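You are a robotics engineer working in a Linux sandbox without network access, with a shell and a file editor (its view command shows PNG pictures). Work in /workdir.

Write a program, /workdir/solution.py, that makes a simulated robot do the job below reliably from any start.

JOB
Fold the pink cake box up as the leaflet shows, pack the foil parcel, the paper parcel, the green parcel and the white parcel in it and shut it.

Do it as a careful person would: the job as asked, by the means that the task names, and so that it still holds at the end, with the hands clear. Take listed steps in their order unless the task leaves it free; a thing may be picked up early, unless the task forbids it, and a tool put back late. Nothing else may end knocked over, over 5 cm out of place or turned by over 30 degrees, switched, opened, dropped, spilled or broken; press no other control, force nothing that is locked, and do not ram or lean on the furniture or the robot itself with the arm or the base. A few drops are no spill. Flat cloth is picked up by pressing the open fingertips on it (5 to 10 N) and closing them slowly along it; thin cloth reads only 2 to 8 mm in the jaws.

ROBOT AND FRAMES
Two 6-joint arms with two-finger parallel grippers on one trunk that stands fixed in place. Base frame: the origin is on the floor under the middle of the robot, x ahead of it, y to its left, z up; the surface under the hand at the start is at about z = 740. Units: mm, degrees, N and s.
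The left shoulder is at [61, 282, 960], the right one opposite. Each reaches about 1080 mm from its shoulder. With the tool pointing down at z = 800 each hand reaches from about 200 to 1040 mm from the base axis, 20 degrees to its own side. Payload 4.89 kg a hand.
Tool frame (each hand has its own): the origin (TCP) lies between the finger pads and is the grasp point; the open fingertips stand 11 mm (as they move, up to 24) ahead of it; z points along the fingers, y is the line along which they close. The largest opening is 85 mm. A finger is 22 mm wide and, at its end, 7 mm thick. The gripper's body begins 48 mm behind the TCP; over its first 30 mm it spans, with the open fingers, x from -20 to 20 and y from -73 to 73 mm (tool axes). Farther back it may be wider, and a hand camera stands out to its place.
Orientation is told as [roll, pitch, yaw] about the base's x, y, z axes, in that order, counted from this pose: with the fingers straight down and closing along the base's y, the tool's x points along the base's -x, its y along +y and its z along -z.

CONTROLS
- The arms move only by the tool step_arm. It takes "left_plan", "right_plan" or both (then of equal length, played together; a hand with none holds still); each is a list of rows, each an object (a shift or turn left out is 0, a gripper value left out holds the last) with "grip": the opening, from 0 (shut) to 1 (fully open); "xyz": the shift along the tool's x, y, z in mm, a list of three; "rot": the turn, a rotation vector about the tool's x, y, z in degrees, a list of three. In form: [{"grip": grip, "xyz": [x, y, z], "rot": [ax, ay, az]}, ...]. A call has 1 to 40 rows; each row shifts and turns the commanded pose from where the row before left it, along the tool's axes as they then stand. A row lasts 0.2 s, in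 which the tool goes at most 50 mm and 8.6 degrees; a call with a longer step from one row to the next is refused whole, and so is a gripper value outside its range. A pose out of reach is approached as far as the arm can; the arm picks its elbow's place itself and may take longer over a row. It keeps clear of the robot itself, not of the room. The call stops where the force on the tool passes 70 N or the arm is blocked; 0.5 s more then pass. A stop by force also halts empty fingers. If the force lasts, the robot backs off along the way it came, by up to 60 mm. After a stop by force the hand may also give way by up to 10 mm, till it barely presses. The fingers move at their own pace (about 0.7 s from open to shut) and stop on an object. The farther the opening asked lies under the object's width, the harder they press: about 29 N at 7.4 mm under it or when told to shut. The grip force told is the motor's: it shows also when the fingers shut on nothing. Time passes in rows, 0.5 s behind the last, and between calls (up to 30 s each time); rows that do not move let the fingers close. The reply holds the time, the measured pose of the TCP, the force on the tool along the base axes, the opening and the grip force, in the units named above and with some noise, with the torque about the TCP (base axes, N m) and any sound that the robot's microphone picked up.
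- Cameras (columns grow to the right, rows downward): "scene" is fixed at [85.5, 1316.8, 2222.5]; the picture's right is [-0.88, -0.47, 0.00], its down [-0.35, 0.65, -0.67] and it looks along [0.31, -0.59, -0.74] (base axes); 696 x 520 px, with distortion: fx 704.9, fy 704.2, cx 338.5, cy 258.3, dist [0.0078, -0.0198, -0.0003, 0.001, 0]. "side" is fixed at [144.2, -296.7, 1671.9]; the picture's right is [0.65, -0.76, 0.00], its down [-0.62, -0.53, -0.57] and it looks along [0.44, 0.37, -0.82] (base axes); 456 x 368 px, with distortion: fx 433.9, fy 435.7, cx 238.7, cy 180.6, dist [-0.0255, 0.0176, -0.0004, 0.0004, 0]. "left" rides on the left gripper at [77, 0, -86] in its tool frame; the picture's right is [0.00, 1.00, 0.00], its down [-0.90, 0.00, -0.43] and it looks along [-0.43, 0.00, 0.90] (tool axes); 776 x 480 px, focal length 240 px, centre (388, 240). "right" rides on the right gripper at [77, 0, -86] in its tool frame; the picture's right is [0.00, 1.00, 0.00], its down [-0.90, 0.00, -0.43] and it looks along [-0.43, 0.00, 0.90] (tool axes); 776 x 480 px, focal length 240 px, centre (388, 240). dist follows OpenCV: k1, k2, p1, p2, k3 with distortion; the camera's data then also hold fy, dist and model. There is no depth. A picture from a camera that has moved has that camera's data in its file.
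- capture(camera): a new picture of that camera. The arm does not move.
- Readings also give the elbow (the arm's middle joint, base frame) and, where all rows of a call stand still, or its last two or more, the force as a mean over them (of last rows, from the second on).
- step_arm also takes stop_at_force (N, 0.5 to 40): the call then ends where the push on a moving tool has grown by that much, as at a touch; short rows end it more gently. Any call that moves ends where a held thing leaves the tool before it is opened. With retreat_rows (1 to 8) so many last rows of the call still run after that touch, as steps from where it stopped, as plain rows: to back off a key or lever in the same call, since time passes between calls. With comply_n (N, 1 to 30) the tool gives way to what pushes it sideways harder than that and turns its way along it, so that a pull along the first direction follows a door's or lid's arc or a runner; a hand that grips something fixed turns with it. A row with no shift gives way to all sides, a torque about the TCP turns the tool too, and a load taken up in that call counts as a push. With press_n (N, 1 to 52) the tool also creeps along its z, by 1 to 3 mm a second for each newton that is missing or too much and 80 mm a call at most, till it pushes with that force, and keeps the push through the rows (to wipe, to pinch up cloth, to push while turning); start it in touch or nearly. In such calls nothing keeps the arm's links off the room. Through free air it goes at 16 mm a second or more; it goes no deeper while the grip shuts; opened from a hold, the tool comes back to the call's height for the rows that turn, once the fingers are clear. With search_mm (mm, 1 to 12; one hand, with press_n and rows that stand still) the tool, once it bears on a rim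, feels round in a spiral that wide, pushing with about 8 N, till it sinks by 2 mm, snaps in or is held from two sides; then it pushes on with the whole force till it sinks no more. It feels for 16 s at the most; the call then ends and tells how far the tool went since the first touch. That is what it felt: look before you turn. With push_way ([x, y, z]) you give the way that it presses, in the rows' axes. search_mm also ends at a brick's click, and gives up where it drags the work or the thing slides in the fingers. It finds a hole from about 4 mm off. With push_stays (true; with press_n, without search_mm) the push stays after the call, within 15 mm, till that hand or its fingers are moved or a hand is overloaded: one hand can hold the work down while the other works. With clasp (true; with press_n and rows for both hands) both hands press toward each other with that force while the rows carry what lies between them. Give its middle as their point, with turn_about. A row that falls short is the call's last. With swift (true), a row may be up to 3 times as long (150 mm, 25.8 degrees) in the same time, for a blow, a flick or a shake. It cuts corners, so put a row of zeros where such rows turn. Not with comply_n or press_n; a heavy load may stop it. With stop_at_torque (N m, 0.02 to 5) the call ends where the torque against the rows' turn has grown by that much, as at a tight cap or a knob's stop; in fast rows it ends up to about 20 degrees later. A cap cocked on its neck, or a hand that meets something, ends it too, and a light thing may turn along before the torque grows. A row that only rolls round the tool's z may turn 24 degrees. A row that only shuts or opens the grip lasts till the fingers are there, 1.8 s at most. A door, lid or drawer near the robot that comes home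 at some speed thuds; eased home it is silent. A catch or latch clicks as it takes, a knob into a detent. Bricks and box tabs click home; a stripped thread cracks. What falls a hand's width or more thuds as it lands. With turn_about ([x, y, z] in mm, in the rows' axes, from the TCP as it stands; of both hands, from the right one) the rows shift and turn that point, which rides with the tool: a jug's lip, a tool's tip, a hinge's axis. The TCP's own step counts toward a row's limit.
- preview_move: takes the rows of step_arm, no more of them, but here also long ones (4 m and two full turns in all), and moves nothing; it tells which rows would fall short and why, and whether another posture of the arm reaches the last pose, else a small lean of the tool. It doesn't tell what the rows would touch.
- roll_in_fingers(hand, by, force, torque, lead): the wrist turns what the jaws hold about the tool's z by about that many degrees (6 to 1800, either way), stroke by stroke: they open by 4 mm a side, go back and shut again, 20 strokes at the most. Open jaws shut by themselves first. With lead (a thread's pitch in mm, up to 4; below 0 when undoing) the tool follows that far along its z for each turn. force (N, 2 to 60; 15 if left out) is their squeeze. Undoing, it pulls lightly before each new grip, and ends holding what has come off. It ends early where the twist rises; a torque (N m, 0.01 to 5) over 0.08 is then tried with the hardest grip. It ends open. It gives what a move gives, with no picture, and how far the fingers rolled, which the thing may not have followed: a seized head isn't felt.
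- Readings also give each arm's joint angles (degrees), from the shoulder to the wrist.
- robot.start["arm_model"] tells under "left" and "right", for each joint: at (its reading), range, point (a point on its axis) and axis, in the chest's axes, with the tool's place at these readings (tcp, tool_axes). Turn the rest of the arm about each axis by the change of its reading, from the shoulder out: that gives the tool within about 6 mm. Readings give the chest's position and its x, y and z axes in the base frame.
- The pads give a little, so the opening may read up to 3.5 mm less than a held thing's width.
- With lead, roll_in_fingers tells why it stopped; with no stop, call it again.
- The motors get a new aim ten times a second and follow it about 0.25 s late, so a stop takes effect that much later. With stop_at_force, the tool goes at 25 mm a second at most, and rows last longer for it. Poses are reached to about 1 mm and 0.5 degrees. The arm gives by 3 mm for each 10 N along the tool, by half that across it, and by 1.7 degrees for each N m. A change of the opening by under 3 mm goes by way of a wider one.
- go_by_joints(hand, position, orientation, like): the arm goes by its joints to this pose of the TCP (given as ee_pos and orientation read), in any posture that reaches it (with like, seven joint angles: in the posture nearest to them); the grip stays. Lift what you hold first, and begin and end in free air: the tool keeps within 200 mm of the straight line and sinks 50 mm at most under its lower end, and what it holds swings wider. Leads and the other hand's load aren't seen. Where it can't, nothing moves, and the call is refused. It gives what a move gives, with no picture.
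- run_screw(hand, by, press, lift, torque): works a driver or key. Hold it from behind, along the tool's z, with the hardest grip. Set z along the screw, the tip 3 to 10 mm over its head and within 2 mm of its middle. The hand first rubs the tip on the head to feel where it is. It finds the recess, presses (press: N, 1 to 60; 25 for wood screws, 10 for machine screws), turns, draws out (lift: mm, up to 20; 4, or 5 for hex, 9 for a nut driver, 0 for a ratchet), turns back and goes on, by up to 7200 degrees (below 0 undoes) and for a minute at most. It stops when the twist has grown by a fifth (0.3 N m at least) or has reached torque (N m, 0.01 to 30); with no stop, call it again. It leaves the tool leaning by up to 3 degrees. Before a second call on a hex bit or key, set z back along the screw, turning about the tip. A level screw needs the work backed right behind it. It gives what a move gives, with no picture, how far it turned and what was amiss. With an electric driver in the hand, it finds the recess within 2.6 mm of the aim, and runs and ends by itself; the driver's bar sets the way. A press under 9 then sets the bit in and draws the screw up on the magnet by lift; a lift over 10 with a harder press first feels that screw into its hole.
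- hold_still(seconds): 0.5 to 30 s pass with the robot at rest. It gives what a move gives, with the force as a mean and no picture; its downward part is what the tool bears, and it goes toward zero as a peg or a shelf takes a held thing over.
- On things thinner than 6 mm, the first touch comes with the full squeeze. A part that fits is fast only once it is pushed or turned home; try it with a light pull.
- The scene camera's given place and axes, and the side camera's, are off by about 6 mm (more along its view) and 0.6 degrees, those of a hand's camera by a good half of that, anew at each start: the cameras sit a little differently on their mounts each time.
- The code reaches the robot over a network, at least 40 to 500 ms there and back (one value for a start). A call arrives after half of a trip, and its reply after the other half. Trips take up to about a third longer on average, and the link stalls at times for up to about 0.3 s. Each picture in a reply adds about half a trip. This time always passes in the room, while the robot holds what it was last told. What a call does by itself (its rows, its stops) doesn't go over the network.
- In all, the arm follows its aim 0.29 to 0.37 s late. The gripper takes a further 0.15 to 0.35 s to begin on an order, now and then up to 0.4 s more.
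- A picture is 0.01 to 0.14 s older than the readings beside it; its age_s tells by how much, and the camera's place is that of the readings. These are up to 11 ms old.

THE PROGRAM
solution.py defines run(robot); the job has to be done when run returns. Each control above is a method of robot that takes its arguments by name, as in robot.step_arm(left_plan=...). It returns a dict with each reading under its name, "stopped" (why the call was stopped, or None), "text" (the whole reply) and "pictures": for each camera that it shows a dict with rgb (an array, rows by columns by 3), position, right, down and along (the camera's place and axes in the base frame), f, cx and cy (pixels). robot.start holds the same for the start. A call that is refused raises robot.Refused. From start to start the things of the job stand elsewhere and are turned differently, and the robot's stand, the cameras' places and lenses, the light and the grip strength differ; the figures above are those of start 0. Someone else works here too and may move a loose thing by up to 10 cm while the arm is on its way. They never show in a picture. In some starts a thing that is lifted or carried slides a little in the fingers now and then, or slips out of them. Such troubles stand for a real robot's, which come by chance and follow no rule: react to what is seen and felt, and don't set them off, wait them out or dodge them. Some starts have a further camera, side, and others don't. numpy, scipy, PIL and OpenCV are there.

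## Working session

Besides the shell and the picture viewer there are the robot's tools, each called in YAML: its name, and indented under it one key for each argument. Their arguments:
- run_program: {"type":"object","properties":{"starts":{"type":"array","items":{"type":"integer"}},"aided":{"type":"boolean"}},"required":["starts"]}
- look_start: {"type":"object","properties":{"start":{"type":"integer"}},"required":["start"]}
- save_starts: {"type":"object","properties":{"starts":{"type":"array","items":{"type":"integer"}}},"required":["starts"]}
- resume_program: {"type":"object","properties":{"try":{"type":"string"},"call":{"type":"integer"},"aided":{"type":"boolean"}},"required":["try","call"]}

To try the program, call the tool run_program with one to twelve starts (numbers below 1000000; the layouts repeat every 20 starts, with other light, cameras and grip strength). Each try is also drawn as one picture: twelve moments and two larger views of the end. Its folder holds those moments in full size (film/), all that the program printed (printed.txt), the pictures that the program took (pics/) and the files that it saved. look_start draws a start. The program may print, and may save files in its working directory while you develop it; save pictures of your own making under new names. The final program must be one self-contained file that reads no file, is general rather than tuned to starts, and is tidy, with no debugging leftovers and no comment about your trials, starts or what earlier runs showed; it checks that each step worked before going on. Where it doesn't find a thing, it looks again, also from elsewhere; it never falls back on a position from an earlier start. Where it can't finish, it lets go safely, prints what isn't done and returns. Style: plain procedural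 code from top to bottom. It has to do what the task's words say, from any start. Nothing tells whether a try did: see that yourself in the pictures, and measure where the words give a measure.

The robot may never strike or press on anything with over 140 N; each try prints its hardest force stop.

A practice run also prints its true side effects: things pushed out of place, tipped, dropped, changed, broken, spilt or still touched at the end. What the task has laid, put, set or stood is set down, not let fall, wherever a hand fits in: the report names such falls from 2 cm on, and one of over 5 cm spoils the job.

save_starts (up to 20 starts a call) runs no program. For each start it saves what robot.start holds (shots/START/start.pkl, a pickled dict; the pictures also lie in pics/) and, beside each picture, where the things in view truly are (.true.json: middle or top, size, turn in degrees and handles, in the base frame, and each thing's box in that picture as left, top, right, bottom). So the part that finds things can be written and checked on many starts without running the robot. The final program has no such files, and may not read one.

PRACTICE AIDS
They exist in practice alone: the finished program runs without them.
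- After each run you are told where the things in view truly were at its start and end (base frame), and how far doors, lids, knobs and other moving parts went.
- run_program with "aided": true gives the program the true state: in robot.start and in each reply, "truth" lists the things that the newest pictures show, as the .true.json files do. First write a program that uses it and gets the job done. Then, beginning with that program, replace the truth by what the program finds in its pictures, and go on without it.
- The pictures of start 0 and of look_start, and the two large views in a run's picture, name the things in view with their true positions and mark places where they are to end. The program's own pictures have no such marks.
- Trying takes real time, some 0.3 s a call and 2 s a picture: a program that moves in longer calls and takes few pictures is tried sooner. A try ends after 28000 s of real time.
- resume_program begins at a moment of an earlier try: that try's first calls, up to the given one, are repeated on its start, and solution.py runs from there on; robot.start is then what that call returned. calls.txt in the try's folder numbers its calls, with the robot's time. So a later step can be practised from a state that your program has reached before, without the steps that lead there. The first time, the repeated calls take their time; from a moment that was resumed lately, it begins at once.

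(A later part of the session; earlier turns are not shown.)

run_program:
  starts: [3]
  aided: true

```text
start 3: the program ran to its end; ended at 17 s after 16 calls; force stops 0; side effects: none; picture: runs/002_start3/film.png
truly, at the start (base frame, mm): pink cake box middle [491.0, 273.0, 741.0], turned -84.0 degrees; foil parcel middle [670.0, -20.0, 754.0], turned 171.0 degrees; pink cake box inside top [495.0, 274.0, 742.0], turned -84.0 degrees; paper parcel middle [662.0, -82.0, 754.0], turned 170.0 degrees; green parcel middle [655.0, -143.0, 754.0], turned 169.0 degrees; white parcel middle [648.0, -205.0, 754.0], turned 168.0 degrees; pink cake box left lid wing middle [673.0, 416.0, 741.0], turned to 0.0 degrees (shut 90.0, open 0.0); pink cake box lid middle [684.0, 295.0, 741.0], turned to 0.0 degrees (shut 90.0, open 0.0); pink cake box tuck flap middle [778.0, 305.0, 741.0], turned to -0.0 degrees (shut 90.0, open 0.0); pink cake box left back ear middle [572.0, 416.0, 741.0], turned to 0.0 degrees (shut 90.0, open 0.0); pink cake box back wall middle [588.0, 284.0, 741.0], turned to -0.0 degrees (shut 90.0, open 0.0); serving tray middle [658.0, -112.0, 745.0], turned 170.0 degrees; pink cake box right lid wing middle [700.0, 174.0, 741.0], turned to 0.0 degrees (shut 90.0, open 0.0); pink cake box left outer wall middle [475.0, 411.0, 741.0], turned to 0.0 degrees (shut 90.0, open 0.0); cake box leaflet middle [817.0, 650.0, 873.0], turned -84.0 degrees; pink cake box left wall top middle [472.0, 445.0, 741.0], turned to 0.0 degrees (shut 90.0, open 0.0)
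truly, at the end (base frame, mm): pink cake box middle [491.0, 273.0, 741.0], turned -84.0 degrees; foil parcel middle [670.0, -20.0, 754.0], turned 171.0 degrees; pink cake box inside top [495.0, 274.0, 742.0], turned -84.0 degrees; paper parcel middle [662.0, -82.0, 754.0], turned 170.0 degrees; green parcel middle [655.0, -143.0, 754.0], turned 169.0 degrees; white parcel middle [648.0, -205.0, 754.0], turned 168.0 degrees; cake box leaflet middle [817.0, 650.0, 873.0], turned -84.0 degrees; pink cake box left back ear middle [572.0, 416.0, 741.0], turned to 0.0 degrees (shut 90.0, open 0.0); pink cake box left inner wall middle [468.0, 478.0, 741.0], turned to 0.0 degrees (shut 90.0, open 0.0); pink cake box left lid wing middle [673.0, 416.0, 741.0], turned to 0.0 degrees (shut 90.0, open 0.0); pink cake box left wall top middle [472.0, 445.0, 741.0], turned to 0.0 degrees (shut 90.0, open 0.0); pink cake box left outer wall middle [475.0, 411.0, 741.0], turned to 0.0 degrees (shut 90.0, open 0.0); serving tray middle [658.0, -112.0, 745.0], turned 170.0 degrees; pink cake box left front ear middle [380.0, 395.0, 741.0], turned to -0.0 degrees (shut 90.0, open 0.0); pink cake box back wall middle [588.0, 284.0, 741.0], turned to -0.0 degrees (shut 90.0, open 0.0); pink cake box lid middle [684.0, 295.0, 741.0], turned to 0.0 degrees (shut 90.0, open 0.0)
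truly, parts that move: pink cake box left lid wing turns from 90 (shut) to 0 (open) degrees: 0 at the start, 0 to 0 on the way, 0 at the end; pink cake box lid turns from 90 (shut) to 0 (open) degrees: 0 at the start, 0 to 0 on the way, 0 at the end; pink cake box tuck flap turns from 90 (shut) to 0 (open) degrees: -0 at the start, -0 to -0 on the way, -0 at the end; pink cake box left back ear turns from 90 (shut) to 0 (open) degrees: 0 at the start, 0 to 0 on the way, 0 at the end; pink cake box back wall turns from 90 (shut) to 0 (open) degrees: -0 at the start, -0 to -0 on the way, -0 at the end; pink cake box right lid wing turns from 90 (shut) to 0 (open) degrees: 0 at the start, 0 to 0 on the way, 0 at the end; pink cake box left outer wall turns from 90 (shut) to 0 (open) degrees: 0 at the start, 0 to 0 on the way, 0 at the end; pink cake box left wall top turns from 90 (shut) to 0 (open) degrees: 0 at the start, 0 to 0 on the way, 0 at the end
ight_joint angles: [7.5, 8.5, 0.0, 95.8, 104.2, 90.0, 7.5]
right_elbow: [122.2, -402.5, 1381.5]
left joints allow a turn about the tool's z of: [170.0, -170.0]
chest position: [0.1, -0.1, 960.0]
chest axes: [[1.0, -0.0002, 0.0001], [0.0002, 1.0, 0.0], [-0.0001, 0.0, 1.0]]
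[]
time: 10.0
left_ee_pos: [471.1, 379.5, 787.9]
left_orientation: [0.0, 25.3, 0.1]
left_wrist_force: [0.2, 0.2, -0.2]
left_moment: [0.03, -0.02, 0.04]
left_width: 85.2
left_grasp_force: 0.0
left_joint angles: [-10.5, 22.3, 0.0, 118.7, 116.0, 94.5, -9.5]
left_elbow: [218.9, 444.3, 1354.4]
right_ee_pos: [580.1, -216.1, 1041.9]
right_orientation: [0.0, 0.0, 0.0]
right_wrist_force: [-0.4, -0.1, 0.1]
right_moment: [0.02, -0.01, -0.01]
right_width: 84.9
right_grasp_force: 0.0
right_joint angles: [7.5, 8.5, 0.0, 95.8, 104.2, 90.0, 7.5]
right_elbow: [122.2, -402.5, 1381.5]
left joints allow a turn about the tool's z of: [160.0, -180.0]
chest position: [0.3, -0.0, 960.0]
chest axes: [[1.0, 0.0001, -0.0001], [-0.0001, 1.0, 0.0], [0.0001, 0.0, 1.0]]
[]
time: 13.4
left_ee_pos: [600.8, 558.1, 1001.0]
left_orientation: [0.1, -24.9, -0.3]
left_wrist_force: [-0.3, -0.9, -0.6]
left_moment: [-0.03, 0.0, 0.01]
left_width: 85.2
left_grasp_force: 0.1
left_joint angles: [-34.4, 1.3, 0.0, 119.3, 141.5, 76.2, -32.1]
left_elbow: [73.4, 419.8, 1385.2]
right_ee_pos: [580.0, -216.3, 1041.9]
right_orientation: [0.0, 0.0, 0.0]
right_wrist_force: [-1.5, -0.1, 0.2]
right_moment: [0.0, 0.04, 0.0]
right_width: 84.9
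right_grasp_force: 0.0
right_joint angles: [7.5, 8.5, 0.0, 95.8, 104.2, 90.0, 7.5]
right_elbow: [122.2, -402.5, 1381.5]
left joints allow a turn about the tool's z of: [140.0, -200.0]
chest position: [0.2, -0.0, 960.0]
chest axes: [[1.0, 0.0, 0.0], [0.0, 1.0, 0.0001], [0.0, -0.0001, 1.0]]
[]
time: 16.2
left_ee_pos: [600.3, 560.8, 1000.4]
left_orientation: [0.0, -24.8, 0.3]
left_wrist_force: [0.3, 1.3, 0.4]
left_moment: [0.02, 0.01, 0.0]
left_width: 0.0
left_grasp_force: 16.4
left_joint angles: [-34.6, 1.4, 0.0, 119.4, 141.7, 76.3, -31.8]
left_elbow: [73.4, 419.8, 1385.2]
right_ee_pos: [580.0, -216.2, 1041.9]
right_orientation: [0.0, 0.0, 0.0]
right_wrist_force: [0.7, -0.5, 0.6]
right_moment: [0.04, 0.05, -0.01]
right_width: 84.9
right_grasp_force: 0.0
right_joint angles: [7.5, 8.5, 0.0, 95.8, 104.2, 90.0, 7.5]
right_elbow: [122.2, -402.5, 1381.5]
left joints allow a turn about the tool's z of: [140.0, -200.0]
chest position: [0.2, -0.0, 960.0]
chest axes: [[1.0, 0.0, 0.0], [0.0, 1.0, 0.0], [0.0, 0.0, 1.0]]
[]
```

```bash
cd /workdir/runs/002_start3; ls . pics film | head -70 | tr '\n' ' '; echo; grep -E "left_ee_pos|left_orient" printed.txt | paste - -; head -c 600 calls.txt; head -1 printed.txt | python3 -c "
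import sys,ast
T=ast.literal_eval(sys.stdin.read())
print(type(T), len(T)); print([t['name'] for t in T])"; python3 -c "
import pickle
c=pickle.load(open('a.pkl','rb')); print(list(c)); print([t['name'] for t in c['truth']])"
```

```text
.: a.pkl b.pkl c.pkl calls.txt d.pkl e.pkl f.pkl film film.png g.pkl h.pkl i.pkl pics printed.txt solution.py  film: 00_0s.png 01_0s.png 02_5s.png 03_5s.png 04_5s.png 05_13s.png 06_13s.png 07_17s.png 08_17s.png 09_17s.png 10_17s.png 11_17s.png  pics: 000_left.json 000_left.png 000_right.json 000_right.png 000_scene.json 000_scene.png 000_side.json 000_side.png 002_left.json 002_left.png 004_left.json 004_left.png 007_left.json 007_left.png 009_left.json 009_left.png 011_left.json 011_left.png 014_left.json 014_left.png 016_left.json 016_left.png 017_scene.json 017_scene.png 018_side.json 018_side.png 
left_ee_pos: [600.3, 270.5, 899.0]	left_orientation: [0.1, 25.6, 0.0]
left_ee_pos: [499.9, 202.7, 850.5]	left_orientation: [0.1, 25.6, 0.0]
left_ee_pos: [500.4, 378.3, 849.3]	left_orientation: [-0.3, 25.2, 0.1]
left_ee_pos: [678.1, 267.0, 851.0]	left_orientation: [0.0, 25.8, -0.1]
left_ee_pos: [471.1, 379.5, 787.9]	left_orientation: [0.0, 25.3, 0.1]
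left_ee_pos: [600.8, 558.1, 1001.0]	left_orientation: [0.1, -24.9, -0.3]
left_ee_pos: [600.3, 560.8, 1000.4]	left_orientation: [0.0, -24.8, 0.3]
1 1.7 s step_arm
2 2.0 s capture
3 3.5 s step_arm
4 3.8 s capture
5 5.5 s step_arm
6 5.7 s capture
7 7.7 s step_arm
8 7.9 s capture
9 10.0 s step_arm
10 10.2 s capture
11 13.4 s step_arm
12 13.7 s capture
13 16.2 s step_arm
14 16.4 s capture
15 16.8 s capture
16 17.1 s capture
<class 'list'> 16
['pink cake box', 'foil parcel', 'pink cake box inside', 'paper parcel', 'green parcel', 'white parcel', 'pink cake box left lid wing', 'pink cake box lid', 'pink cake box tuck flap', 'pink cake box left back ear', 'pink cake box back wall', 'serving tray', 'pink cake box right lid wing', 'pink cake box left outer wall', 'cake box leaflet', 'pink cake box left wall top']
['stopped', 'text', 'taken', 'truth', 'pictures']
['pink cake box', 'foil parcel', 'pink cake box inside', 'paper parcel', 'green parcel', 'white parcel', 'pink cake box back wall', 'pink cake box lid', 'pink cake box right back ear', 'pink cake box right lid wing', 'pink cake box left back ear', 'pink cake box left lid wing', 'pink cake box right outer wall', 'pink cake box tuck flap', 'pink cake box left outer wall', 'pink cake box right wall top']
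```

```bash
cd /workdir/runs/002_start3; python3 - <<'E'
from PIL import Image
im=Image.new('RGB',(776*2,480*2))
for i,n in enumerate(['002','004','011','016']):
    im.paste(Image.open(f'pics/{n}_left.png'),((i%2)*776,(i//2)*480))
im.save('/workdir/pics/t.png')
E
```

```text
(no output)
```

View /workdir/pics/t.png

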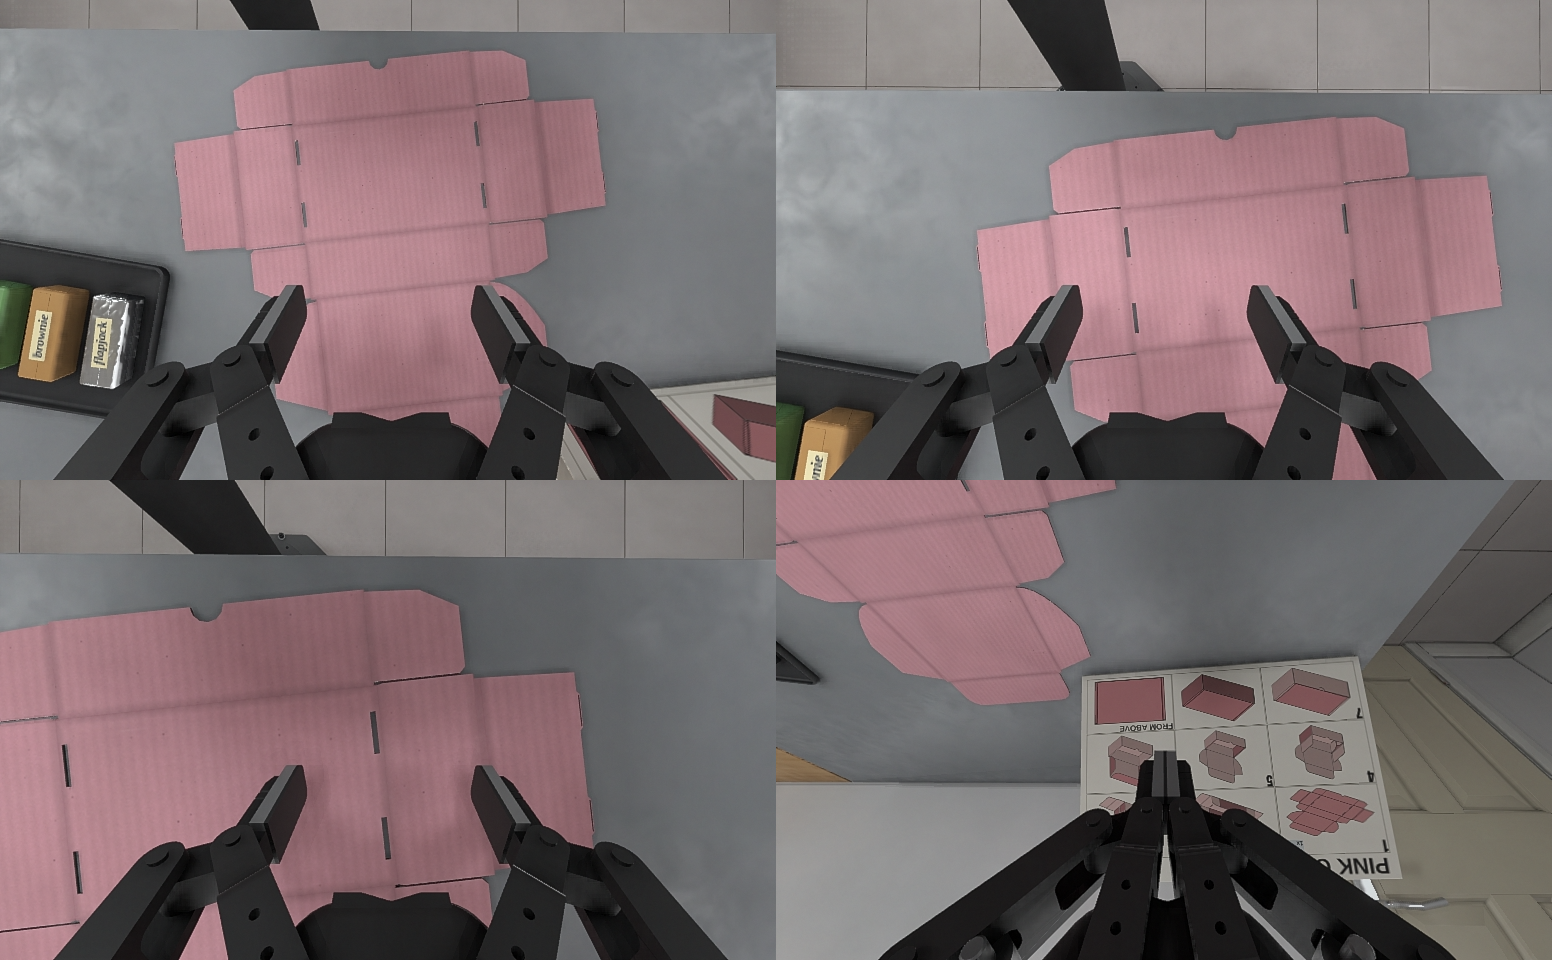

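```bash
cd /workdir; python3 - <<'E'
import json,glob,pickle,numpy as np,cv2
np.set_printoptions(precision=1,suppress=True)
from collections import defaultdict
D=defaultdict(lambda: defaultdict(list))
def add(T):
    b=T['pink cake box']; a=np.radians(b['yaw']+90)
    if 'pink cake box lid' in T:
        d=np.array(T['pink cake box lid']['centre'])-b['centre']; a=np.arctan2(d[1],d[0])
    M=np.array([[np.cos(a),np.sin(a),0],[-np.sin(a),np.cos(a),0],[0,0,1]])
    for n,t in T.items():
        if 'moves' in t:
            for k in('centre','pivot'): D[n][k].append(M@(np.array(t[k])-b['centre']))
            if 'handles' in t: D[n]['h'].append(M@(np.array(t['handles'][0])-b['centre']))
for s in range(20):
    T={}
    for f in glob.glob(f'shots/{s}/pics/*.true.json'):
        for t in json.load(open(f))['things']: T[t['name']]=t
    add(T)
for n in 'abcde':
    add({t['name']:t for t in pickle.load(open(f'runs/002_start3/{n}.pkl','rb'))['truth']})
for n in sorted(D): print(n[14:],len(D[n]['centre']),{k:np.mean(v,0) for k,v in D[n].items()})
a=np.radians(6.3); c=np.array([491,273.])
S=2.5
U,V=np.meshgrid(np.arange(-150,340,1/S),np.arange(-260,260,1/S),indexing='ij')
P=np.stack([c[0]+U*np.cos(a)-V*np.sin(a),c[1]+U*np.sin(a)+V*np.cos(a),U*0+742],-1)
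def rect(p):
    d=P-p['position']; z=d@p['along']
    return cv2.remap(p['rgb'],(p['cx']+p['f']*(d@p['right'])/z).astype('f4'),(p['cy']+p['f']*(d@p['down'])/z).astype('f4'),cv2.INTER_CUBIC)
A=rect(pickle.load(open('runs/002_start3/a.pkl','rb'))['pictures']['left'])
B=rect(pickle.load(open('runs/002_start3/g.pkl','rb'))['pictures']['left'])
Cc=rect(pickle.load(open('runs/002_start3/d.pkl','rb'))['pictures']['left'])
k=int((150+125)*S); A[k:]=B[k:]
for u in range(-150,340,50): cv2.line(A,(0,int((u+150)*S)),(15,int((u+150)*S)),(255,255,0)); cv2.putText(A,str(u),(17,int((u+150)*S)+4),0,.45,(255,255,0))
for v in range(-250,260,50): cv2.line(A,(int((v+260)*S),0),(int((v+260)*S),15),(255,255,0)); cv2.putText(A,str(v),(int((v+260)*S)-10,28),0,.45,(255,255,0))
cv2.imwrite('pics/t.png',A[...,::-1])
E
```

```text
back wall 25 {'centre': array([97.9, -0.1,  0. ]), 'pivot': array([65.9,  0.1,  0. ])}
front wall 11 {'centre': array([-97.5,   0.3,   0. ]), 'pivot': array([-66. ,   0.1,   0. ])}
left back ear 20 {'centre': array([ 96.7, 132.9,   0. ]), 'pivot': array([ 98.7, 103.5,   0. ]), 'h': array([ 92.6, 157.3,   0. ])}
left front ear 9 {'centre': array([-96.4, 133.4,   0. ]), 'pivot': array([-98.4, 103.5,   0. ]), 'h': array([-92.4, 157.8,   0. ])}
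left inner wall 10 {'centre': array([  0.1, 206.1,   0. ]), 'pivot': array([ -0.1, 174.7,   0. ]), 'h': array([  0. , 230.2,   0. ])}
left lid wing 17 {'centre': array([197. , 121.8,   0. ]), 'pivot': array([194.1,  97.4,   0. ]), 'h': array([211.5, 145.3,   0. ])}
left outer wall 19 {'centre': array([ -0. , 138.3,   0. ]), 'pivot': array([  0.1, 106.1,   0. ])}
left wall top 14 {'centre': array([  0.3, 172.5,   0. ]), 'pivot': array([  0.2, 170. ,   0. ])}
lid 22 {'centre': array([194.6,  -0. ,   0. ]), 'pivot': array([129.9,   0.1,   0. ])}
right back ear 15 {'centre': array([  96.3, -133. ,    0. ]), 'pivot': array([  98.4, -103.4,    0. ]), 'h': array([  92.3, -157.4,    0. ])}
right front ear 5 {'centre': array([ -96.6, -133.1,    0. ]), 'pivot': array([ -98.3, -103.5,    0. ]), 'h': array([ -92.1, -157.5,    0. ])}
right inner wall 6 {'centre': array([   0.3, -206.1,    0. ]), 'pivot': array([   0.3, -174.5,    0. ]), 'h': array([   0.4, -230. ,    0. ])}
right lid wing 13 {'centre': array([ 196.8, -122.1,    0. ]), 'pivot': array([193.7, -97.5,   0. ]), 'h': array([ 211. , -145.7,    0. ])}
right outer wall 17 {'centre': array([  -0.1, -137.9,    0. ]), 'pivot': array([  -0.1, -105.7,    0. ])}
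right wall top 9 {'centre': array([   0. , -172.2,    0. ]), 'pivot': array([  -0.1, -169.4,    0. ])}
tuck flap 12 {'centre': array([288.6,  -0.4,   0. ]), 'pivot': array([259.6,  -0.3,   0. ]), 'h': array([309.7,  -0.2,   0. ])}
```

View /workdir/pics/t.png

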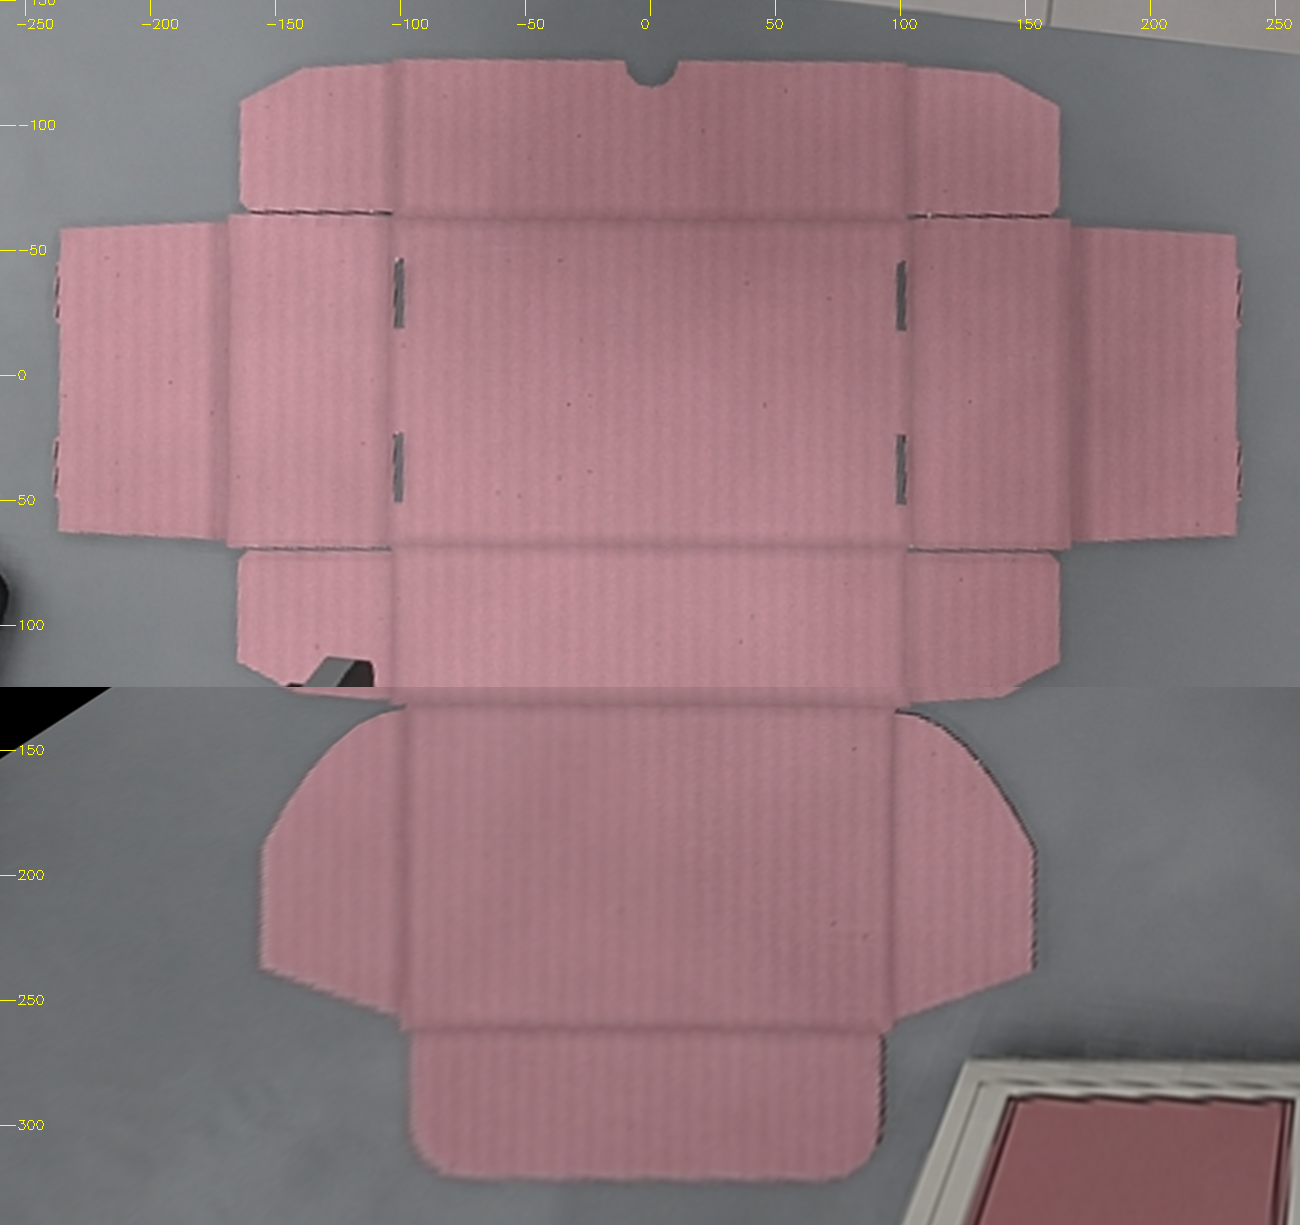

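```bash
cd /workdir
cd dev; cat > lib1.py <<'E'
import numpy as np, cv2, json, pickle
from scipy.spatial.transform import Rotation as Rot
np.set_printoptions(precision=1, suppress=True, linewidth=160)
R0 = np.diag([-1.0, 1.0, -1.0])
LOG = open('log.txt', 'w')
def log(*a): print(*a, file=LOG, flush=True)
def V(*a): return np.array(a, float)
def rot(axis, deg): return Rot.from_rotvec(np.array(axis, float)/np.linalg.norm(axis)*deg, degrees=True).as_matrix()
def ori2R(o): return Rot.from_euler('xyz', o, degrees=True).as_matrix() @ R0
def R2ori(R): return Rot.from_matrix(R @ R0).as_euler('xyz', degrees=True)
class S: pass
def begin(robot):
    S.robot = robot; S.r = robot.start; S.aim = {}; S.n = 0; S.T = {}
    if 'left_ee_pos' not in S.r: S.r = robot.hold_still(seconds=0.5)
    for h in ('left', 'right'): sync(h)
    note(robot.start)
def note(r):
    if 'truth' in r:
        S.now = {t['name'].replace('pink cake box ', ''): t for t in r['truth']}
        S.T.update(S.now)
def pose(h): return np.array(S.r[h+'_ee_pos'], float), ori2R(S.r[h+'_orientation'])
def sync(h): S.aim[h] = pose(h)
def angles():
    sh = lambda n: ''.join(w[0] for w in n.split()).upper() if n not in('lid',) else 'LID'
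    b = S.now.get('pink cake box')
    return ' '.join(f"{sh(n)}={t['now']:.0f}" for n, t in sorted(S.now.items()) if 'now' in t) + (f" box{b['centre']} {b['yaw']} t{b['tilt']}" if b else '')
def set_box(c, ang):
    S.c = V(c[0], c[1], 740); S.B = rot([0, 0, 1], ang)
def box_truth():
    b = S.T['pink cake box']; a = b['yaw']+90
    for n, s in (('tuck flap', 1), ('lid', 1)):
        if n in S.T and abs(S.T['back wall']['now']) < 3:
            d = s*(V(*S.T[n]['centre'])-b['centre']); a = np.degrees(np.arctan2(d[1], d[0])); break
    set_box(b['centre'], a)
def tool(yaw=0, lu=0, lv=0):
    """box-frame orientation: yaw about z, then the hand's body leans toward +u by lu and toward +v by lv"""
    a = np.hypot(lu, lv)
    return (rot([-lv, lu, 0], a) if a else np.eye(3)) @ rot([0, 0, 1], yaw) @ R0
TIP = 24.0
def W(p, R, tip=TIP):
    Rw = S.B @ R
    return S.c + S.B @ V(*p) - Rw[:, 2]*tip, Rw
def tip_box(h, tip=TIP):
    p, R = pose(h); return S.B.T @ (p + R[:, 2]*tip - S.c)
def force_box(h): return S.B.T @ V(*S.r[h+'_wrist_force'])
def dense(h, way, v, w):
    p, R = S.aim[h]; out = []
    for wp in way:
        p1, R1 = wp[0], wp[1]; g = wp[2] if len(wp) > 2 else None
        rv = Rot.from_matrix(R.T @ R1).as_rotvec(degrees=True)
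        n = int(max(1, np.ceil(np.linalg.norm(p1-p)/v), np.ceil(np.linalg.norm(rv)/w)))
        for i in range(1, n+1):
            out.append((p+(p1-p)*i/n, R @ Rot.from_rotvec(rv*i/n, degrees=True).as_matrix(), g))
        p, R = p1, R1
    return out
def move(ways, v=45, w=8, tag='', **kw):
    D = {h: dense(h, way, v, w) for h, way in ways.items()}
    n = max(map(len, D.values()))
    for h in D: D[h] += [D[h][-1]]*(n-len(D[h]))
    for k in range(0, n, 40):
        args = {}
        for h in D:
            p, R = S.aim[h]; rows = []
            for p1, R1, g in D[h][k:k+40]:
                row = {'xyz': (R.T @ (p1-p)).tolist(), 'rot': Rot.from_matrix(R.T @ R1).as_rotvec(degrees=True).tolist()}
                if g is not None: row['grip'] = float(g)
                rows.append(row); p, R = p1, R1
            args[h+'_plan'] = rows; S.aim[h] = (p, R)
        S.r = S.robot.step_arm(**args, **kw); S.n += 1; note(S.r)
        extra = [l for l in S.r['text'].split('\n') if not any(l.startswith(x) for x in ('time', 'left_', 'right_', 'chest', 'left joints', 'right joints'))]
        log(S.n, tag, f"t={S.r['time']}", *[f"{h[0]}:{tip_box(h)} e{S.B.T@(pose(h)[0]-S.aim[h][0])} F{force_box(h)} w{S.r[h+'_width']}" for h in ways], S.r['stopped'] or '', *extra)
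        if S.r['stopped'] or 'press_n' in kw or 'comply_n' in kw:
            for h in D: sync(h)
            if S.r['stopped']: break
    return S.r['stopped']
def cap(cam, name=None):
    c = S.robot.capture(camera=cam); S.n += 1; note(c)
    if name: cv2.imwrite(f'{name}.jpg', c['pictures'][cam]['rgb'][..., ::-1])
    if 'truth' in c: log(S.n, '   cap', cam, angles())
    return c['pictures'][cam]
def still(t=0.5):
    S.r = S.robot.hold_still(seconds=t); S.n += 1; note(S.r)
    log(S.n, 'still', *[f"{h[0]}:{tip_box(h)} e{S.B.T@(pose(h)[0]-S.aim[h][0])} F{force_box(h)}" for h in ('left', 'right')], angles() if 'truth' in S.r else '')
E
cat > e2.py <<'E'
def run(robot):
    begin(robot); box_truth()
    Rr = tool(-60, 15, -25); Rl = tool(0)
    move({'right': [(*W([20, -60, 60], Rr), 0)], 'left': [(*W([-150, 60, 60], Rl), 0)]})
    still(); still()
    move({'right': [W([20, -60, 12], Rr)], 'left': [W([-150, 60, 6], Rl)]})
    move({'right': [W([20, -60, -6], Rr)]}, v=1, stop_at_force=4)
    still()
    move({'right': [S.aim['right']]*4}, press_n=15, push_stays=True, push_way=list(S.aim['right'][1].T @ V(0, 0, -1)))
    move({'left': [W([-150, 60, -6], Rl)]}, v=0.5, stop_at_force=2)
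    still()
    z = tip_box('left')[2]; sync('left')
    move({'left': [W([-150, 60, z+0.4], Rl)]})
    cap('left')
    for u in (-143, -141, -140, -139.5, -139):
        move({'left': [W([u, 60, z+0.4], Rl)]*3}, v=2)
    for th in (4, 8, 15, 25, 35, 45, 60, 75, 90):
        a = np.radians(th)
        move({'left': [W([-66-11-62*np.cos(a), 60, z+0.4+62*np.sin(a)], Rl)]*3}, v=3)
        cap('left')
    move({'left': [W([-150, 60, 70], Rl)]}, v=10)
    cap('left'); still(5); cap('side')
E
cat lib1.py e2.py > ../solution.py
```

```text
(no output)
```

run_program:
  starts: [3]
  aided: true

```text
start 3: the program ran to its end; ended at 58 s after 38 calls; force stops 0; side effects: cake box is still touched; picture: runs/003_start3/film.png
truly, at the start (base frame, mm): pink cake box middle [491.0, 273.0, 741.0], turned -84.0 degrees; foil parcel middle [670.0, -20.0, 754.0], turned 171.0 degrees; pink cake box inside top [495.0, 274.0, 742.0], turned -84.0 degrees; paper parcel middle [662.0, -82.0, 754.0], turned 170.0 degrees; green parcel middle [655.0, -143.0, 754.0], turned 169.0 degrees; white parcel middle [648.0, -205.0, 754.0], turned 168.0 degrees; pink cake box left lid wing middle [673.0, 416.0, 741.0], turned to 0.0 degrees (shut 90.0, open 0.0); pink cake box lid middle [684.0, 295.0, 741.0], turned to 0.0 degrees (shut 90.0, open 0.0); pink cake box tuck flap middle [778.0, 305.0, 741.0], turned to -0.0 degrees (shut 90.0, open 0.0); pink cake box left back ear middle [572.0, 416.0, 741.0], turned to 0.0 degrees (shut 90.0, open 0.0); pink cake box back wall middle [588.0, 284.0, 741.0], turned to -0.0 degrees (shut 90.0, open 0.0); serving tray middle [658.0, -112.0, 745.0], turned 170.0 degrees; pink cake box right lid wing middle [700.0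, 174.0, 741.0], turned to 0.0 degrees (shut 90.0, open 0.0); pink cake box left outer wall middle [475.0, 411.0, 741.0], turned to 0.0 degrees (shut 90.0, open 0.0); cake box leaflet middle [817.0, 650.0, 873.0], turned -84.0 degrees; pink cake box left wall top middle [472.0, 445.0, 741.0], turned to 0.0 degrees (shut 90.0, open 0.0)
truly, at the end (base frame, mm): pink cake box middle [492.0, 274.0, 741.0], turned -84.0 degrees; foil parcel middle [670.0, -20.0, 754.0], turned 171.0 degrees; pink cake box inside top [496.0, 274.0, 742.0], turned -84.0 degrees; paper parcel middle [662.0, -82.0, 754.0], turned 170.0 degrees; green parcel middle [655.0, -143.0, 754.0], turned 169.0 degrees; white parcel middle [648.0, -205.0, 754.0], turned 168.0 degrees; pink cake box right outer wall middle [507.0, 137.0, 741.0], turned to 0.0 degrees (shut 90.0, open 0.0); pink cake box right back ear middle [602.0, 152.0, 741.0], turned to 0.0 degrees (shut 90.0, open 0.0); pink cake box back wall middle [590.0, 284.0, 741.0], turned to 0.0 degrees (shut 90.0, open 0.0); pink cake box right wall top middle [510.0, 103.0, 741.0], turned to -0.0 degrees (shut 90.0, open 0.0); pink cake box front wall middle [395.0, 264.0, 741.0], turned to 0.9 degrees (shut 90.0, open 0.0); pink cake box left front ear middle [382.0, 396.0, 741.0], turned to -0.0 degrees (shut 90.0, open 0.0); pink cake box right front ear middle [410.0, 132.0, 741.0], turned to 0.0 degrees (shut 90.0, open 0.0); pink cake box right inner wall middle [514.0, 69.0, 741.0], turned to -0.0 degrees (shut 90.0, open 0.0); pink cake box right lid wing middle [701.0, 174.0, 741.0], turned to 0.0 degrees (shut 90.0, open 0.0); pink cake box lid middle [686.0, 295.0, 741.0], turned to -0.0 degrees (shut 90.0, open 0.0)
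truly, parts that move: pink cake box left lid wing turns from 90 (shut) to 0 (open) degrees: 0 at the start, 0 to 0 on the way, 0 at the end; pink cake box lid turns from 90 (shut) to 0 (open) degrees: 0 at the start, 0 to 0 on the way, -0 at the end; pink cake box tuck flap turns from 90 (shut) to 0 (open) degrees: -0 at the start, -0 to -0 on the way, -0 at the end; pink cake box left back ear turns from 90 (shut) to 0 (open) degrees: 0 at the start, 0 to 0 on the way, 0 at the end; pink cake box back wall turns from 90 (shut) to 0 (open) degrees: -0 at the start, -0 to -0 on the way, 0 at the end; pink cake box right lid wing turns from 90 (shut) to 0 (open) degrees: 0 at the start, 0 to 0 on the way, 0 at the end; pink cake box left outer wall turns from 90 (shut) to 0 (open) degrees: 0 at the start, 0 to 0 on the way, 0 at the end; pink cake box left wall top turns from 90 (shut) to 0 (open) degrees: 0 at the start, 0 to 0 on the way, -0 at the end
```

```bash
cd /workdir; cat $(ls -d runs/* | tail -1)/log.txt
```

```text
1  t=3.8 r:[ 21.5 -59.3  60.2] e[1.5 0.8 0.2] F[ 0.2 -0.4  0.1] w0.0 l:[-150.8   59.5   59.9] e[-0.7 -0.5 -0.1] F[0.7 0.4 0.5] w0.0 
2 still l:[-150.8   59.5   59.9] e[-0.7 -0.5 -0.1] F[-0.3 -0.1  0.6] r:[ 21.5 -59.3  60.2] e[1.5 0.8 0.2] F[-0.2  0.  -1. ] BW=-0 FW=0 LFE=-0 LOW=0 RBE=0 RFE=-0 RIW=0 RLW=0 ROW=0 RWT=0 box[491.0, 273.0, 741.0] -84.0 t0
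3 still l:[-150.8   59.5   59.9] e[-0.7 -0.5 -0.1] F[0.2 0.3 0.4] r:[ 21.5 -59.3  60.2] e[1.5 0.8 0.2] F[-0.5 -1.   0.1] BW=-0 FW=0 LFE=-0 LOW=0 RBE=0 RFE=-0 RIW=0 RLW=0 ROW=0 RWT=0 box[491.0, 273.0, 741.0] -84.0 t0
4  t=8.3 r:[ 20.4 -59.1  12.4] e[0.4 1.  0.4] F[ 0.3  0.3 -0.2] w0.0 l:[-150.    59.1    5.8] e[ 0.  -0.9 -0.2] F[-0.3 -0.4  0.4] w0.0 
5  t=10.7 r:[ 20.1 -59.5   7.2] e[ 0.1  0.6 13.2] F[-0.2 -0.2  0.6] w0.0 stopped in row 8 (right hand): the force on the tool changed by as much as was asked; the commanded pose now lies on the row's line, as far along as the tool got stopped in row 8 (right hand): the force on the tool changed by as much as was asked; the commanded pose now lies on the row's line, as far along as the tool got
6 still l:[-150.    59.1    5.8] e[ 0.  -0.9 -0.2] F[-0.6  1.2 -0.2] r:[ 19.3 -60.    7.2] e[-0.8 -0.5  0. ] F[-0.7  1.2  0.3] BW=0 FW=0 LFE=-0 LOW=0 RBE=0 RFE=0 RIW=-0 RLW=0 ROW=0 RWT=-0 box[491.0, 273.0, 741.0] -84.0 t0
7  t=13.6 r:[ 19.4 -59.8   6.8] e[-0.7 -0.4 -0.5] F[-4.4 -2.1 15.3] w0.0 
8  t=17.4 l:[-150.4   59.2    0. ] e[-0.4 -0.8  6. ] F[0.3 0.1 1.1] w0.0 stopped in row 15 (left hand): the force on the tool changed by as much as was asked; the commanded pose now lies on the row's line, as far along as the tool got stopped in row 15 (left hand): the force on the tool changed by as much as was asked; the commanded pose now lies on the row's line, as far along as the tool got
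9 still l:[-150.4   59.2    0. ] e[0. 0. 0.] F[-0.6 -0.5  1.4] r:[ 19.6 -59.7   6.8] e[0.2 0.1 0. ] F[-3.9 -1.7 15.5] BW=0 FW=0 LFE=-0 LOW=0 RBE=0 RFE=0 RIW=-0 RLW=0 ROW=0 RWT=-0 box[491.0, 274.0, 741.0] -84.0 t0
10  t=19.6 l:[-150.1   59.9   -0.2] e[-0.1 -0.1 -0.6] F[ 0.4 -0.6 -1. ] w0.0 
11    cap left BW=0 FW=0 LFE=-0 LOW=0 RBE=0 RFE=0 RIW=-0 RLW=0 ROW=0 RWT=-0 box[491.0, 274.0, 741.0] -84.0 t0
12  t=22.0 l:[-143.6   60.4    0.5] e[-0.6  0.4  0.1] F[ 0.3 -0.1 -0.3] w0.0 
13  t=23.4 l:[-142.1   59.9    0.8] e[-1.  -0.1  0.4] F[-0.6  0.4 -0.3] w0.0 
14  t=24.8 l:[-140.8   59.8    0.8] e[-0.7 -0.2  0.4] F[ 0.   0.1 -0.4] w0.0 
15  t=26.2 l:[-140.6   60.3    1.1] e[-1.   0.3  0.7] F[-1.1 -0.3  0.5] w0.0 
16  t=27.6 l:[-140.2   60.4    1.1] e[-1.1  0.4  0.7] F[-2.7  1.3 -0.6] w0.0 
17  t=29.2 l:[-139.5   60.3    4.5] e[-0.5  0.2 -0.2] F[-2.3  1.4 -0.1] w0.0 
18    cap left BW=0 FW=3 LFE=-0 LOW=0 RBE=0 RFE=0 RIW=-0 RLW=0 ROW=0 RWT=-0 box[492.0, 274.0, 741.0] -84.0 t0
19  t=31.2 l:[-138.6   60.2    8.9] e[-0.2  0.2 -0.1] F[0.  0.3 0.5] w0.0 
20    cap left BW=0 FW=1 LFE=-0 LOW=0 RBE=0 RFE=0 RIW=-0 RLW=0 ROW=0 RWT=-0 box[492.0, 274.0, 741.0] -84.0 t0
21  t=33.3 l:[-136.8   60.6   16.6] e[0.2 0.6 0.2] F[ 0.1 -0.2  0.8] w0.0 
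22    cap left BW=0 FW=1 LFE=-0 LOW=0 RBE=0 RFE=0 RIW=-0 RLW=0 ROW=0 RWT=-0 box[492.0, 274.0, 741.0] -84.0 t0
23  t=35.7 l:[-133.9   59.3   26.7] e[-0.7 -0.7  0.1] F[ 0.5 -0.1  0.3] w0.0 
24    cap left BW=0 FW=1 LFE=-0 LOW=0 RBE=0 RFE=0 RIW=-0 RLW=0 ROW=0 RWT=-0 box[492.0, 274.0, 741.0] -84.0 t0
25  t=38.0 l:[-128.    60.    35.6] e[-0.1  0.  -0.4] F[-0.6  0.4 -0.6] w0.0 
26    cap left BW=0 FW=1 LFE=-0 LOW=0 RBE=0 RFE=0 RIW=-0 RLW=0 ROW=0 RWT=-0 box[492.0, 274.0, 741.0] -84.0 t0
27  t=40.4 l:[-120.7   59.5   43.5] e[ 0.2 -0.5 -0.7] F[0.5 0.  0.2] w0.0 
28    cap left BW=0 FW=1 LFE=-0 LOW=0 LWT=-0 RBE=0 RFE=0 RIW=-0 ROW=0 RWT=-0 box[492.0, 274.0, 741.0] -84.0 t0
29  t=43.1 l:[-107.9   60.1   54. ] e[ 0.1  0.1 -0.1] F[0.4 0.1 0.1] w0.0 
30    cap left BW=0 FW=1 LFE=-0 LOW=0 LWT=-0 RBE=0 RFE=0 RIW=-0 ROW=0 RWT=-0 box[492.0, 274.0, 741.0] -84.0 t0
31  t=45.9 l:[-93.1  60.3  59.1] e[-0.   0.3 -1.2] F[-0.1 -0.2 -0.1] w0.0 
32    cap left BW=0 FW=1 LFE=-0 LOW=0 LWT=-0 RBE=0 RFE=0 RIW=-0 ROW=0 RWT=-0 box[492.0, 274.0, 741.0] -84.0 t0
33  t=48.6 l:[-77.6  59.5  61.9] e[-0.6 -0.5 -0.5] F[-0.2 -0.4  0.5] w0.0 
34    cap left BW=0 FW=1 LFE=-0 LOW=0 LWT=-0 RBE=0 RFE=0 RIW=-0 ROW=0 RWT=-0 box[492.0, 274.0, 741.0] -84.0 t0
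35  t=51.4 l:[-150.3   59.2   69. ] e[-0.3 -0.8 -1. ] F[-0.3  0.1  0.4] w0.0 
36    cap left BW=0 FW=1 LFE=-0 LID=-0 RBE=0 RFE=0 RIW=-0 RLW=0 ROW=0 RWT=-0 box[492.0, 274.0, 741.0] -84.0 t0
37 still l:[-150.2   59.2   69. ] e[-0.2 -0.8 -1. ] F[-0.3 -0.6 -0.9] r:[ 20.8 -59.6   6.9] e[1.3 0.3 0.2] F[-1.8 -1.5 14.6] BW=0 FW=1 LFE=-0 LID=-0 RBE=0 RFE=0 RIW=-0 RLW=0 ROW=0 RWT=-0 box[492.0, 274.0, 741.0] -84.0 t0
38    cap side BW=0 FW=1 LFE=-0 LID=-0 RBE=0 RFE=0 RIW=-0 RLW=0 ROW=0 RWT=-0 box[492.0, 274.0, 741.0] -84.0 t0
```

```bash
cd /workdir/dev; cat > e2.py <<'E'
def run(robot):
    begin(robot); set_box([491.5,273.3], 6.3)
    Rl = tool(0)
    z = tip_box('left')[2]
    move({'left': [W([-143, 60, z], Rl)]}, v=2)
    pw = list(S.aim['left'][1].T @ S.B @ V(1, 0, 0))
    move({'left': [W([-140, 60, z], Rl)]*4}, v=1, press_n=6, push_way=pw)
    p0 = tip_box('left')
    def arc(a, b, st=5):
        return [W([p0[0]+63-63*np.cos(np.radians(t))+0.5, 60, p0[2]+63*np.sin(np.radians(t))], Rl) for t in np.arange(a+st, b+.1, st)]
    move({'left': arc(0, 20)}, v=8, press_n=6, push_way=pw); cap('left')
    move({'left': arc(20, 40)}, v=8, press_n=6, push_way=pw); cap('left')
    move({'left': arc(40, 60)}, v=8); cap('left')
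    move({'left': [W([-95, 60, 45], Rl)]}, v=8); cap('left')
    move({'left': [W([-150, 60, 70], Rl)]}, v=10); cap('left')
    move({'left': [W([-120, 60, 40], Rl), W([-79, 60, 40], Rl)]}, v=8); cap('left')
    move({'left': [W([-150, 60, 70], Rl)]}, v=10); cap('left')
    still(5); cap('side')
E
cat lib1.py e2.py > ../solution.py; cat > /workdir/L <<'E'
#!/bin/bash
d=$(ls -dt /workdir/runs/*/ | head -1); echo $d; sed -e 's/stopped in row \([0-9]*\) ([a-z ]*): the force on the tool changed by as much as was asked; the commanded pose now lies on the row.s line, as far along as the tool got/TOUCH\1/g' -e 's/  */ /g' $d/log.txt
E
chmod +x /workdir/L
```

```text
(no output)
```

resume_program:
  try: "003_start3"
  call: 10
  aided: true

```text
start 3: the program ran to its end; ended at 46 s after 18 calls; force stops 0; side effects: cake box is still touched; picture: runs/004_start3/film.png
truly, at the start (base frame, mm): pink cake box middle [491.0, 273.0, 741.0], turned -84.0 degrees; foil parcel middle [670.0, -20.0, 754.0], turned 171.0 degrees; pink cake box inside top [495.0, 274.0, 742.0], turned -84.0 degrees; paper parcel middle [662.0, -82.0, 754.0], turned 170.0 degrees; green parcel middle [655.0, -143.0, 754.0], turned 169.0 degrees; white parcel middle [648.0, -205.0, 754.0], turned 168.0 degrees; pink cake box left lid wing middle [673.0, 416.0, 741.0], turned to 0.0 degrees (shut 90.0, open 0.0); pink cake box lid middle [684.0, 295.0, 741.0], turned to 0.0 degrees (shut 90.0, open 0.0); pink cake box tuck flap middle [778.0, 305.0, 741.0], turned to -0.0 degrees (shut 90.0, open 0.0); pink cake box left back ear middle [572.0, 416.0, 741.0], turned to 0.0 degrees (shut 90.0, open 0.0); pink cake box back wall middle [588.0, 284.0, 741.0],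 turned to -0.0 degrees (shut 90.0, open 0.0); serving tray middle [658.0, -112.0, 745.0], turned 170.0 degrees; pink cake box right lid wing middle [700.0, 174.0, 741.0], turned to 0.0 degrees (shut 90.0, open 0.0); pink cake box left outer wall middle [475.0, 411.0, 741.0], turned to 0.0 degrees (shut 90.0, open 0.0); cake box leaflet middle [817.0, 650.0, 873.0], turned -84.0 degrees; pink cake box left wall top middle [472.0, 445.0, 741.0], turned to 0.0 degrees (shut 90.0, open 0.0)
truly, at the end (base frame, mm): pink cake box middle [494.0, 274.0, 741.0], turned -85.0 degrees; foil parcel middle [670.0, -20.0, 754.0], turned 171.0 degrees; pink cake box inside top [498.0, 275.0, 742.0], turned -85.0 degrees; paper parcel middle [662.0, -82.0, 754.0], turned 170.0 degrees; green parcel middle [655.0, -143.0, 754.0], turned 169.0 degrees; white parcel middle [648.0, -205.0, 754.0], turned 168.0 degrees; pink cake box right outer wall middle [506.0, 137.0, 741.0], turned to 0.0 degrees (shut 90.0, open 0.0); pink cake box right back ear middle [602.0, 150.0, 741.0], turned to 0.0 degrees (shut 90.0, open 0.0); pink cake box back wall middle [592.0, 283.0, 741.0], turned to 0.0 degrees (shut 90.0, open 0.0); pink cake box right wall top middle [509.0, 103.0, 741.0], turned to -0.0 degrees (shut 90.0, open 0.0); pink cake box front wall middle [397.0, 266.0, 741.0], turned to 0.0 degrees (shut 90.0, open 0.0); pink cake box left front ear middle [386.0, 399.0, 741.0], turned to 0.0 degrees (shut 90.0, open 0.0); pink cake box right front ear middle [410.0, 133.0, 741.0], turned to 0.0 degrees (shut 90.0, open 0.0); pink cake box right inner wall middle [512.0, 69.0, 741.0], turned to -0.0 degrees (shut 90.0, open 0.0); pink cake box right lid wing middle [701.0, 170.0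, 741.0], turned to 0.0 degrees (shut 90.0, open 0.0); pink cake box lid middle [688.0, 292.0, 741.0], turned to -0.0 degrees (shut 90.0, open 0.0)
truly, parts that move: pink cake box left lid wing turns from 90 (shut) to 0 (open) degrees: 0 at the start, 0 to 0 on the way, 0 at the end; pink cake box lid turns from 90 (shut) to 0 (open) degrees: 0 at the start, 0 to 0 on the way, -0 at the end; pink cake box tuck flap turns from 90 (shut) to 0 (open) degrees: -0 at the start, -0 to -0 on the way, -0 at the end; pink cake box left back ear turns from 90 (shut) to 0 (open) degrees: 0 at the start, 0 to 0 on the way, 0 at the end; pink cake box back wall turns from 90 (shut) to 0 (open) degrees: -0 at the start, -0 to -0 on the way, 0 at the end; pink cake box right lid wing turns from 90 (shut) to 0 (open) degrees: 0 at the start, 0 to 0 on the way, 0 at the end; pink cake box left outer wall turns from 90 (shut) to 0 (open) degrees: 0 at the start, 0 to 0 on the way, 0 at the end; pink cake box left wall top turns from 90 (shut) to 0 (open) degrees: 0 at the start, 0 to 0 on the way, -0 at the end
```

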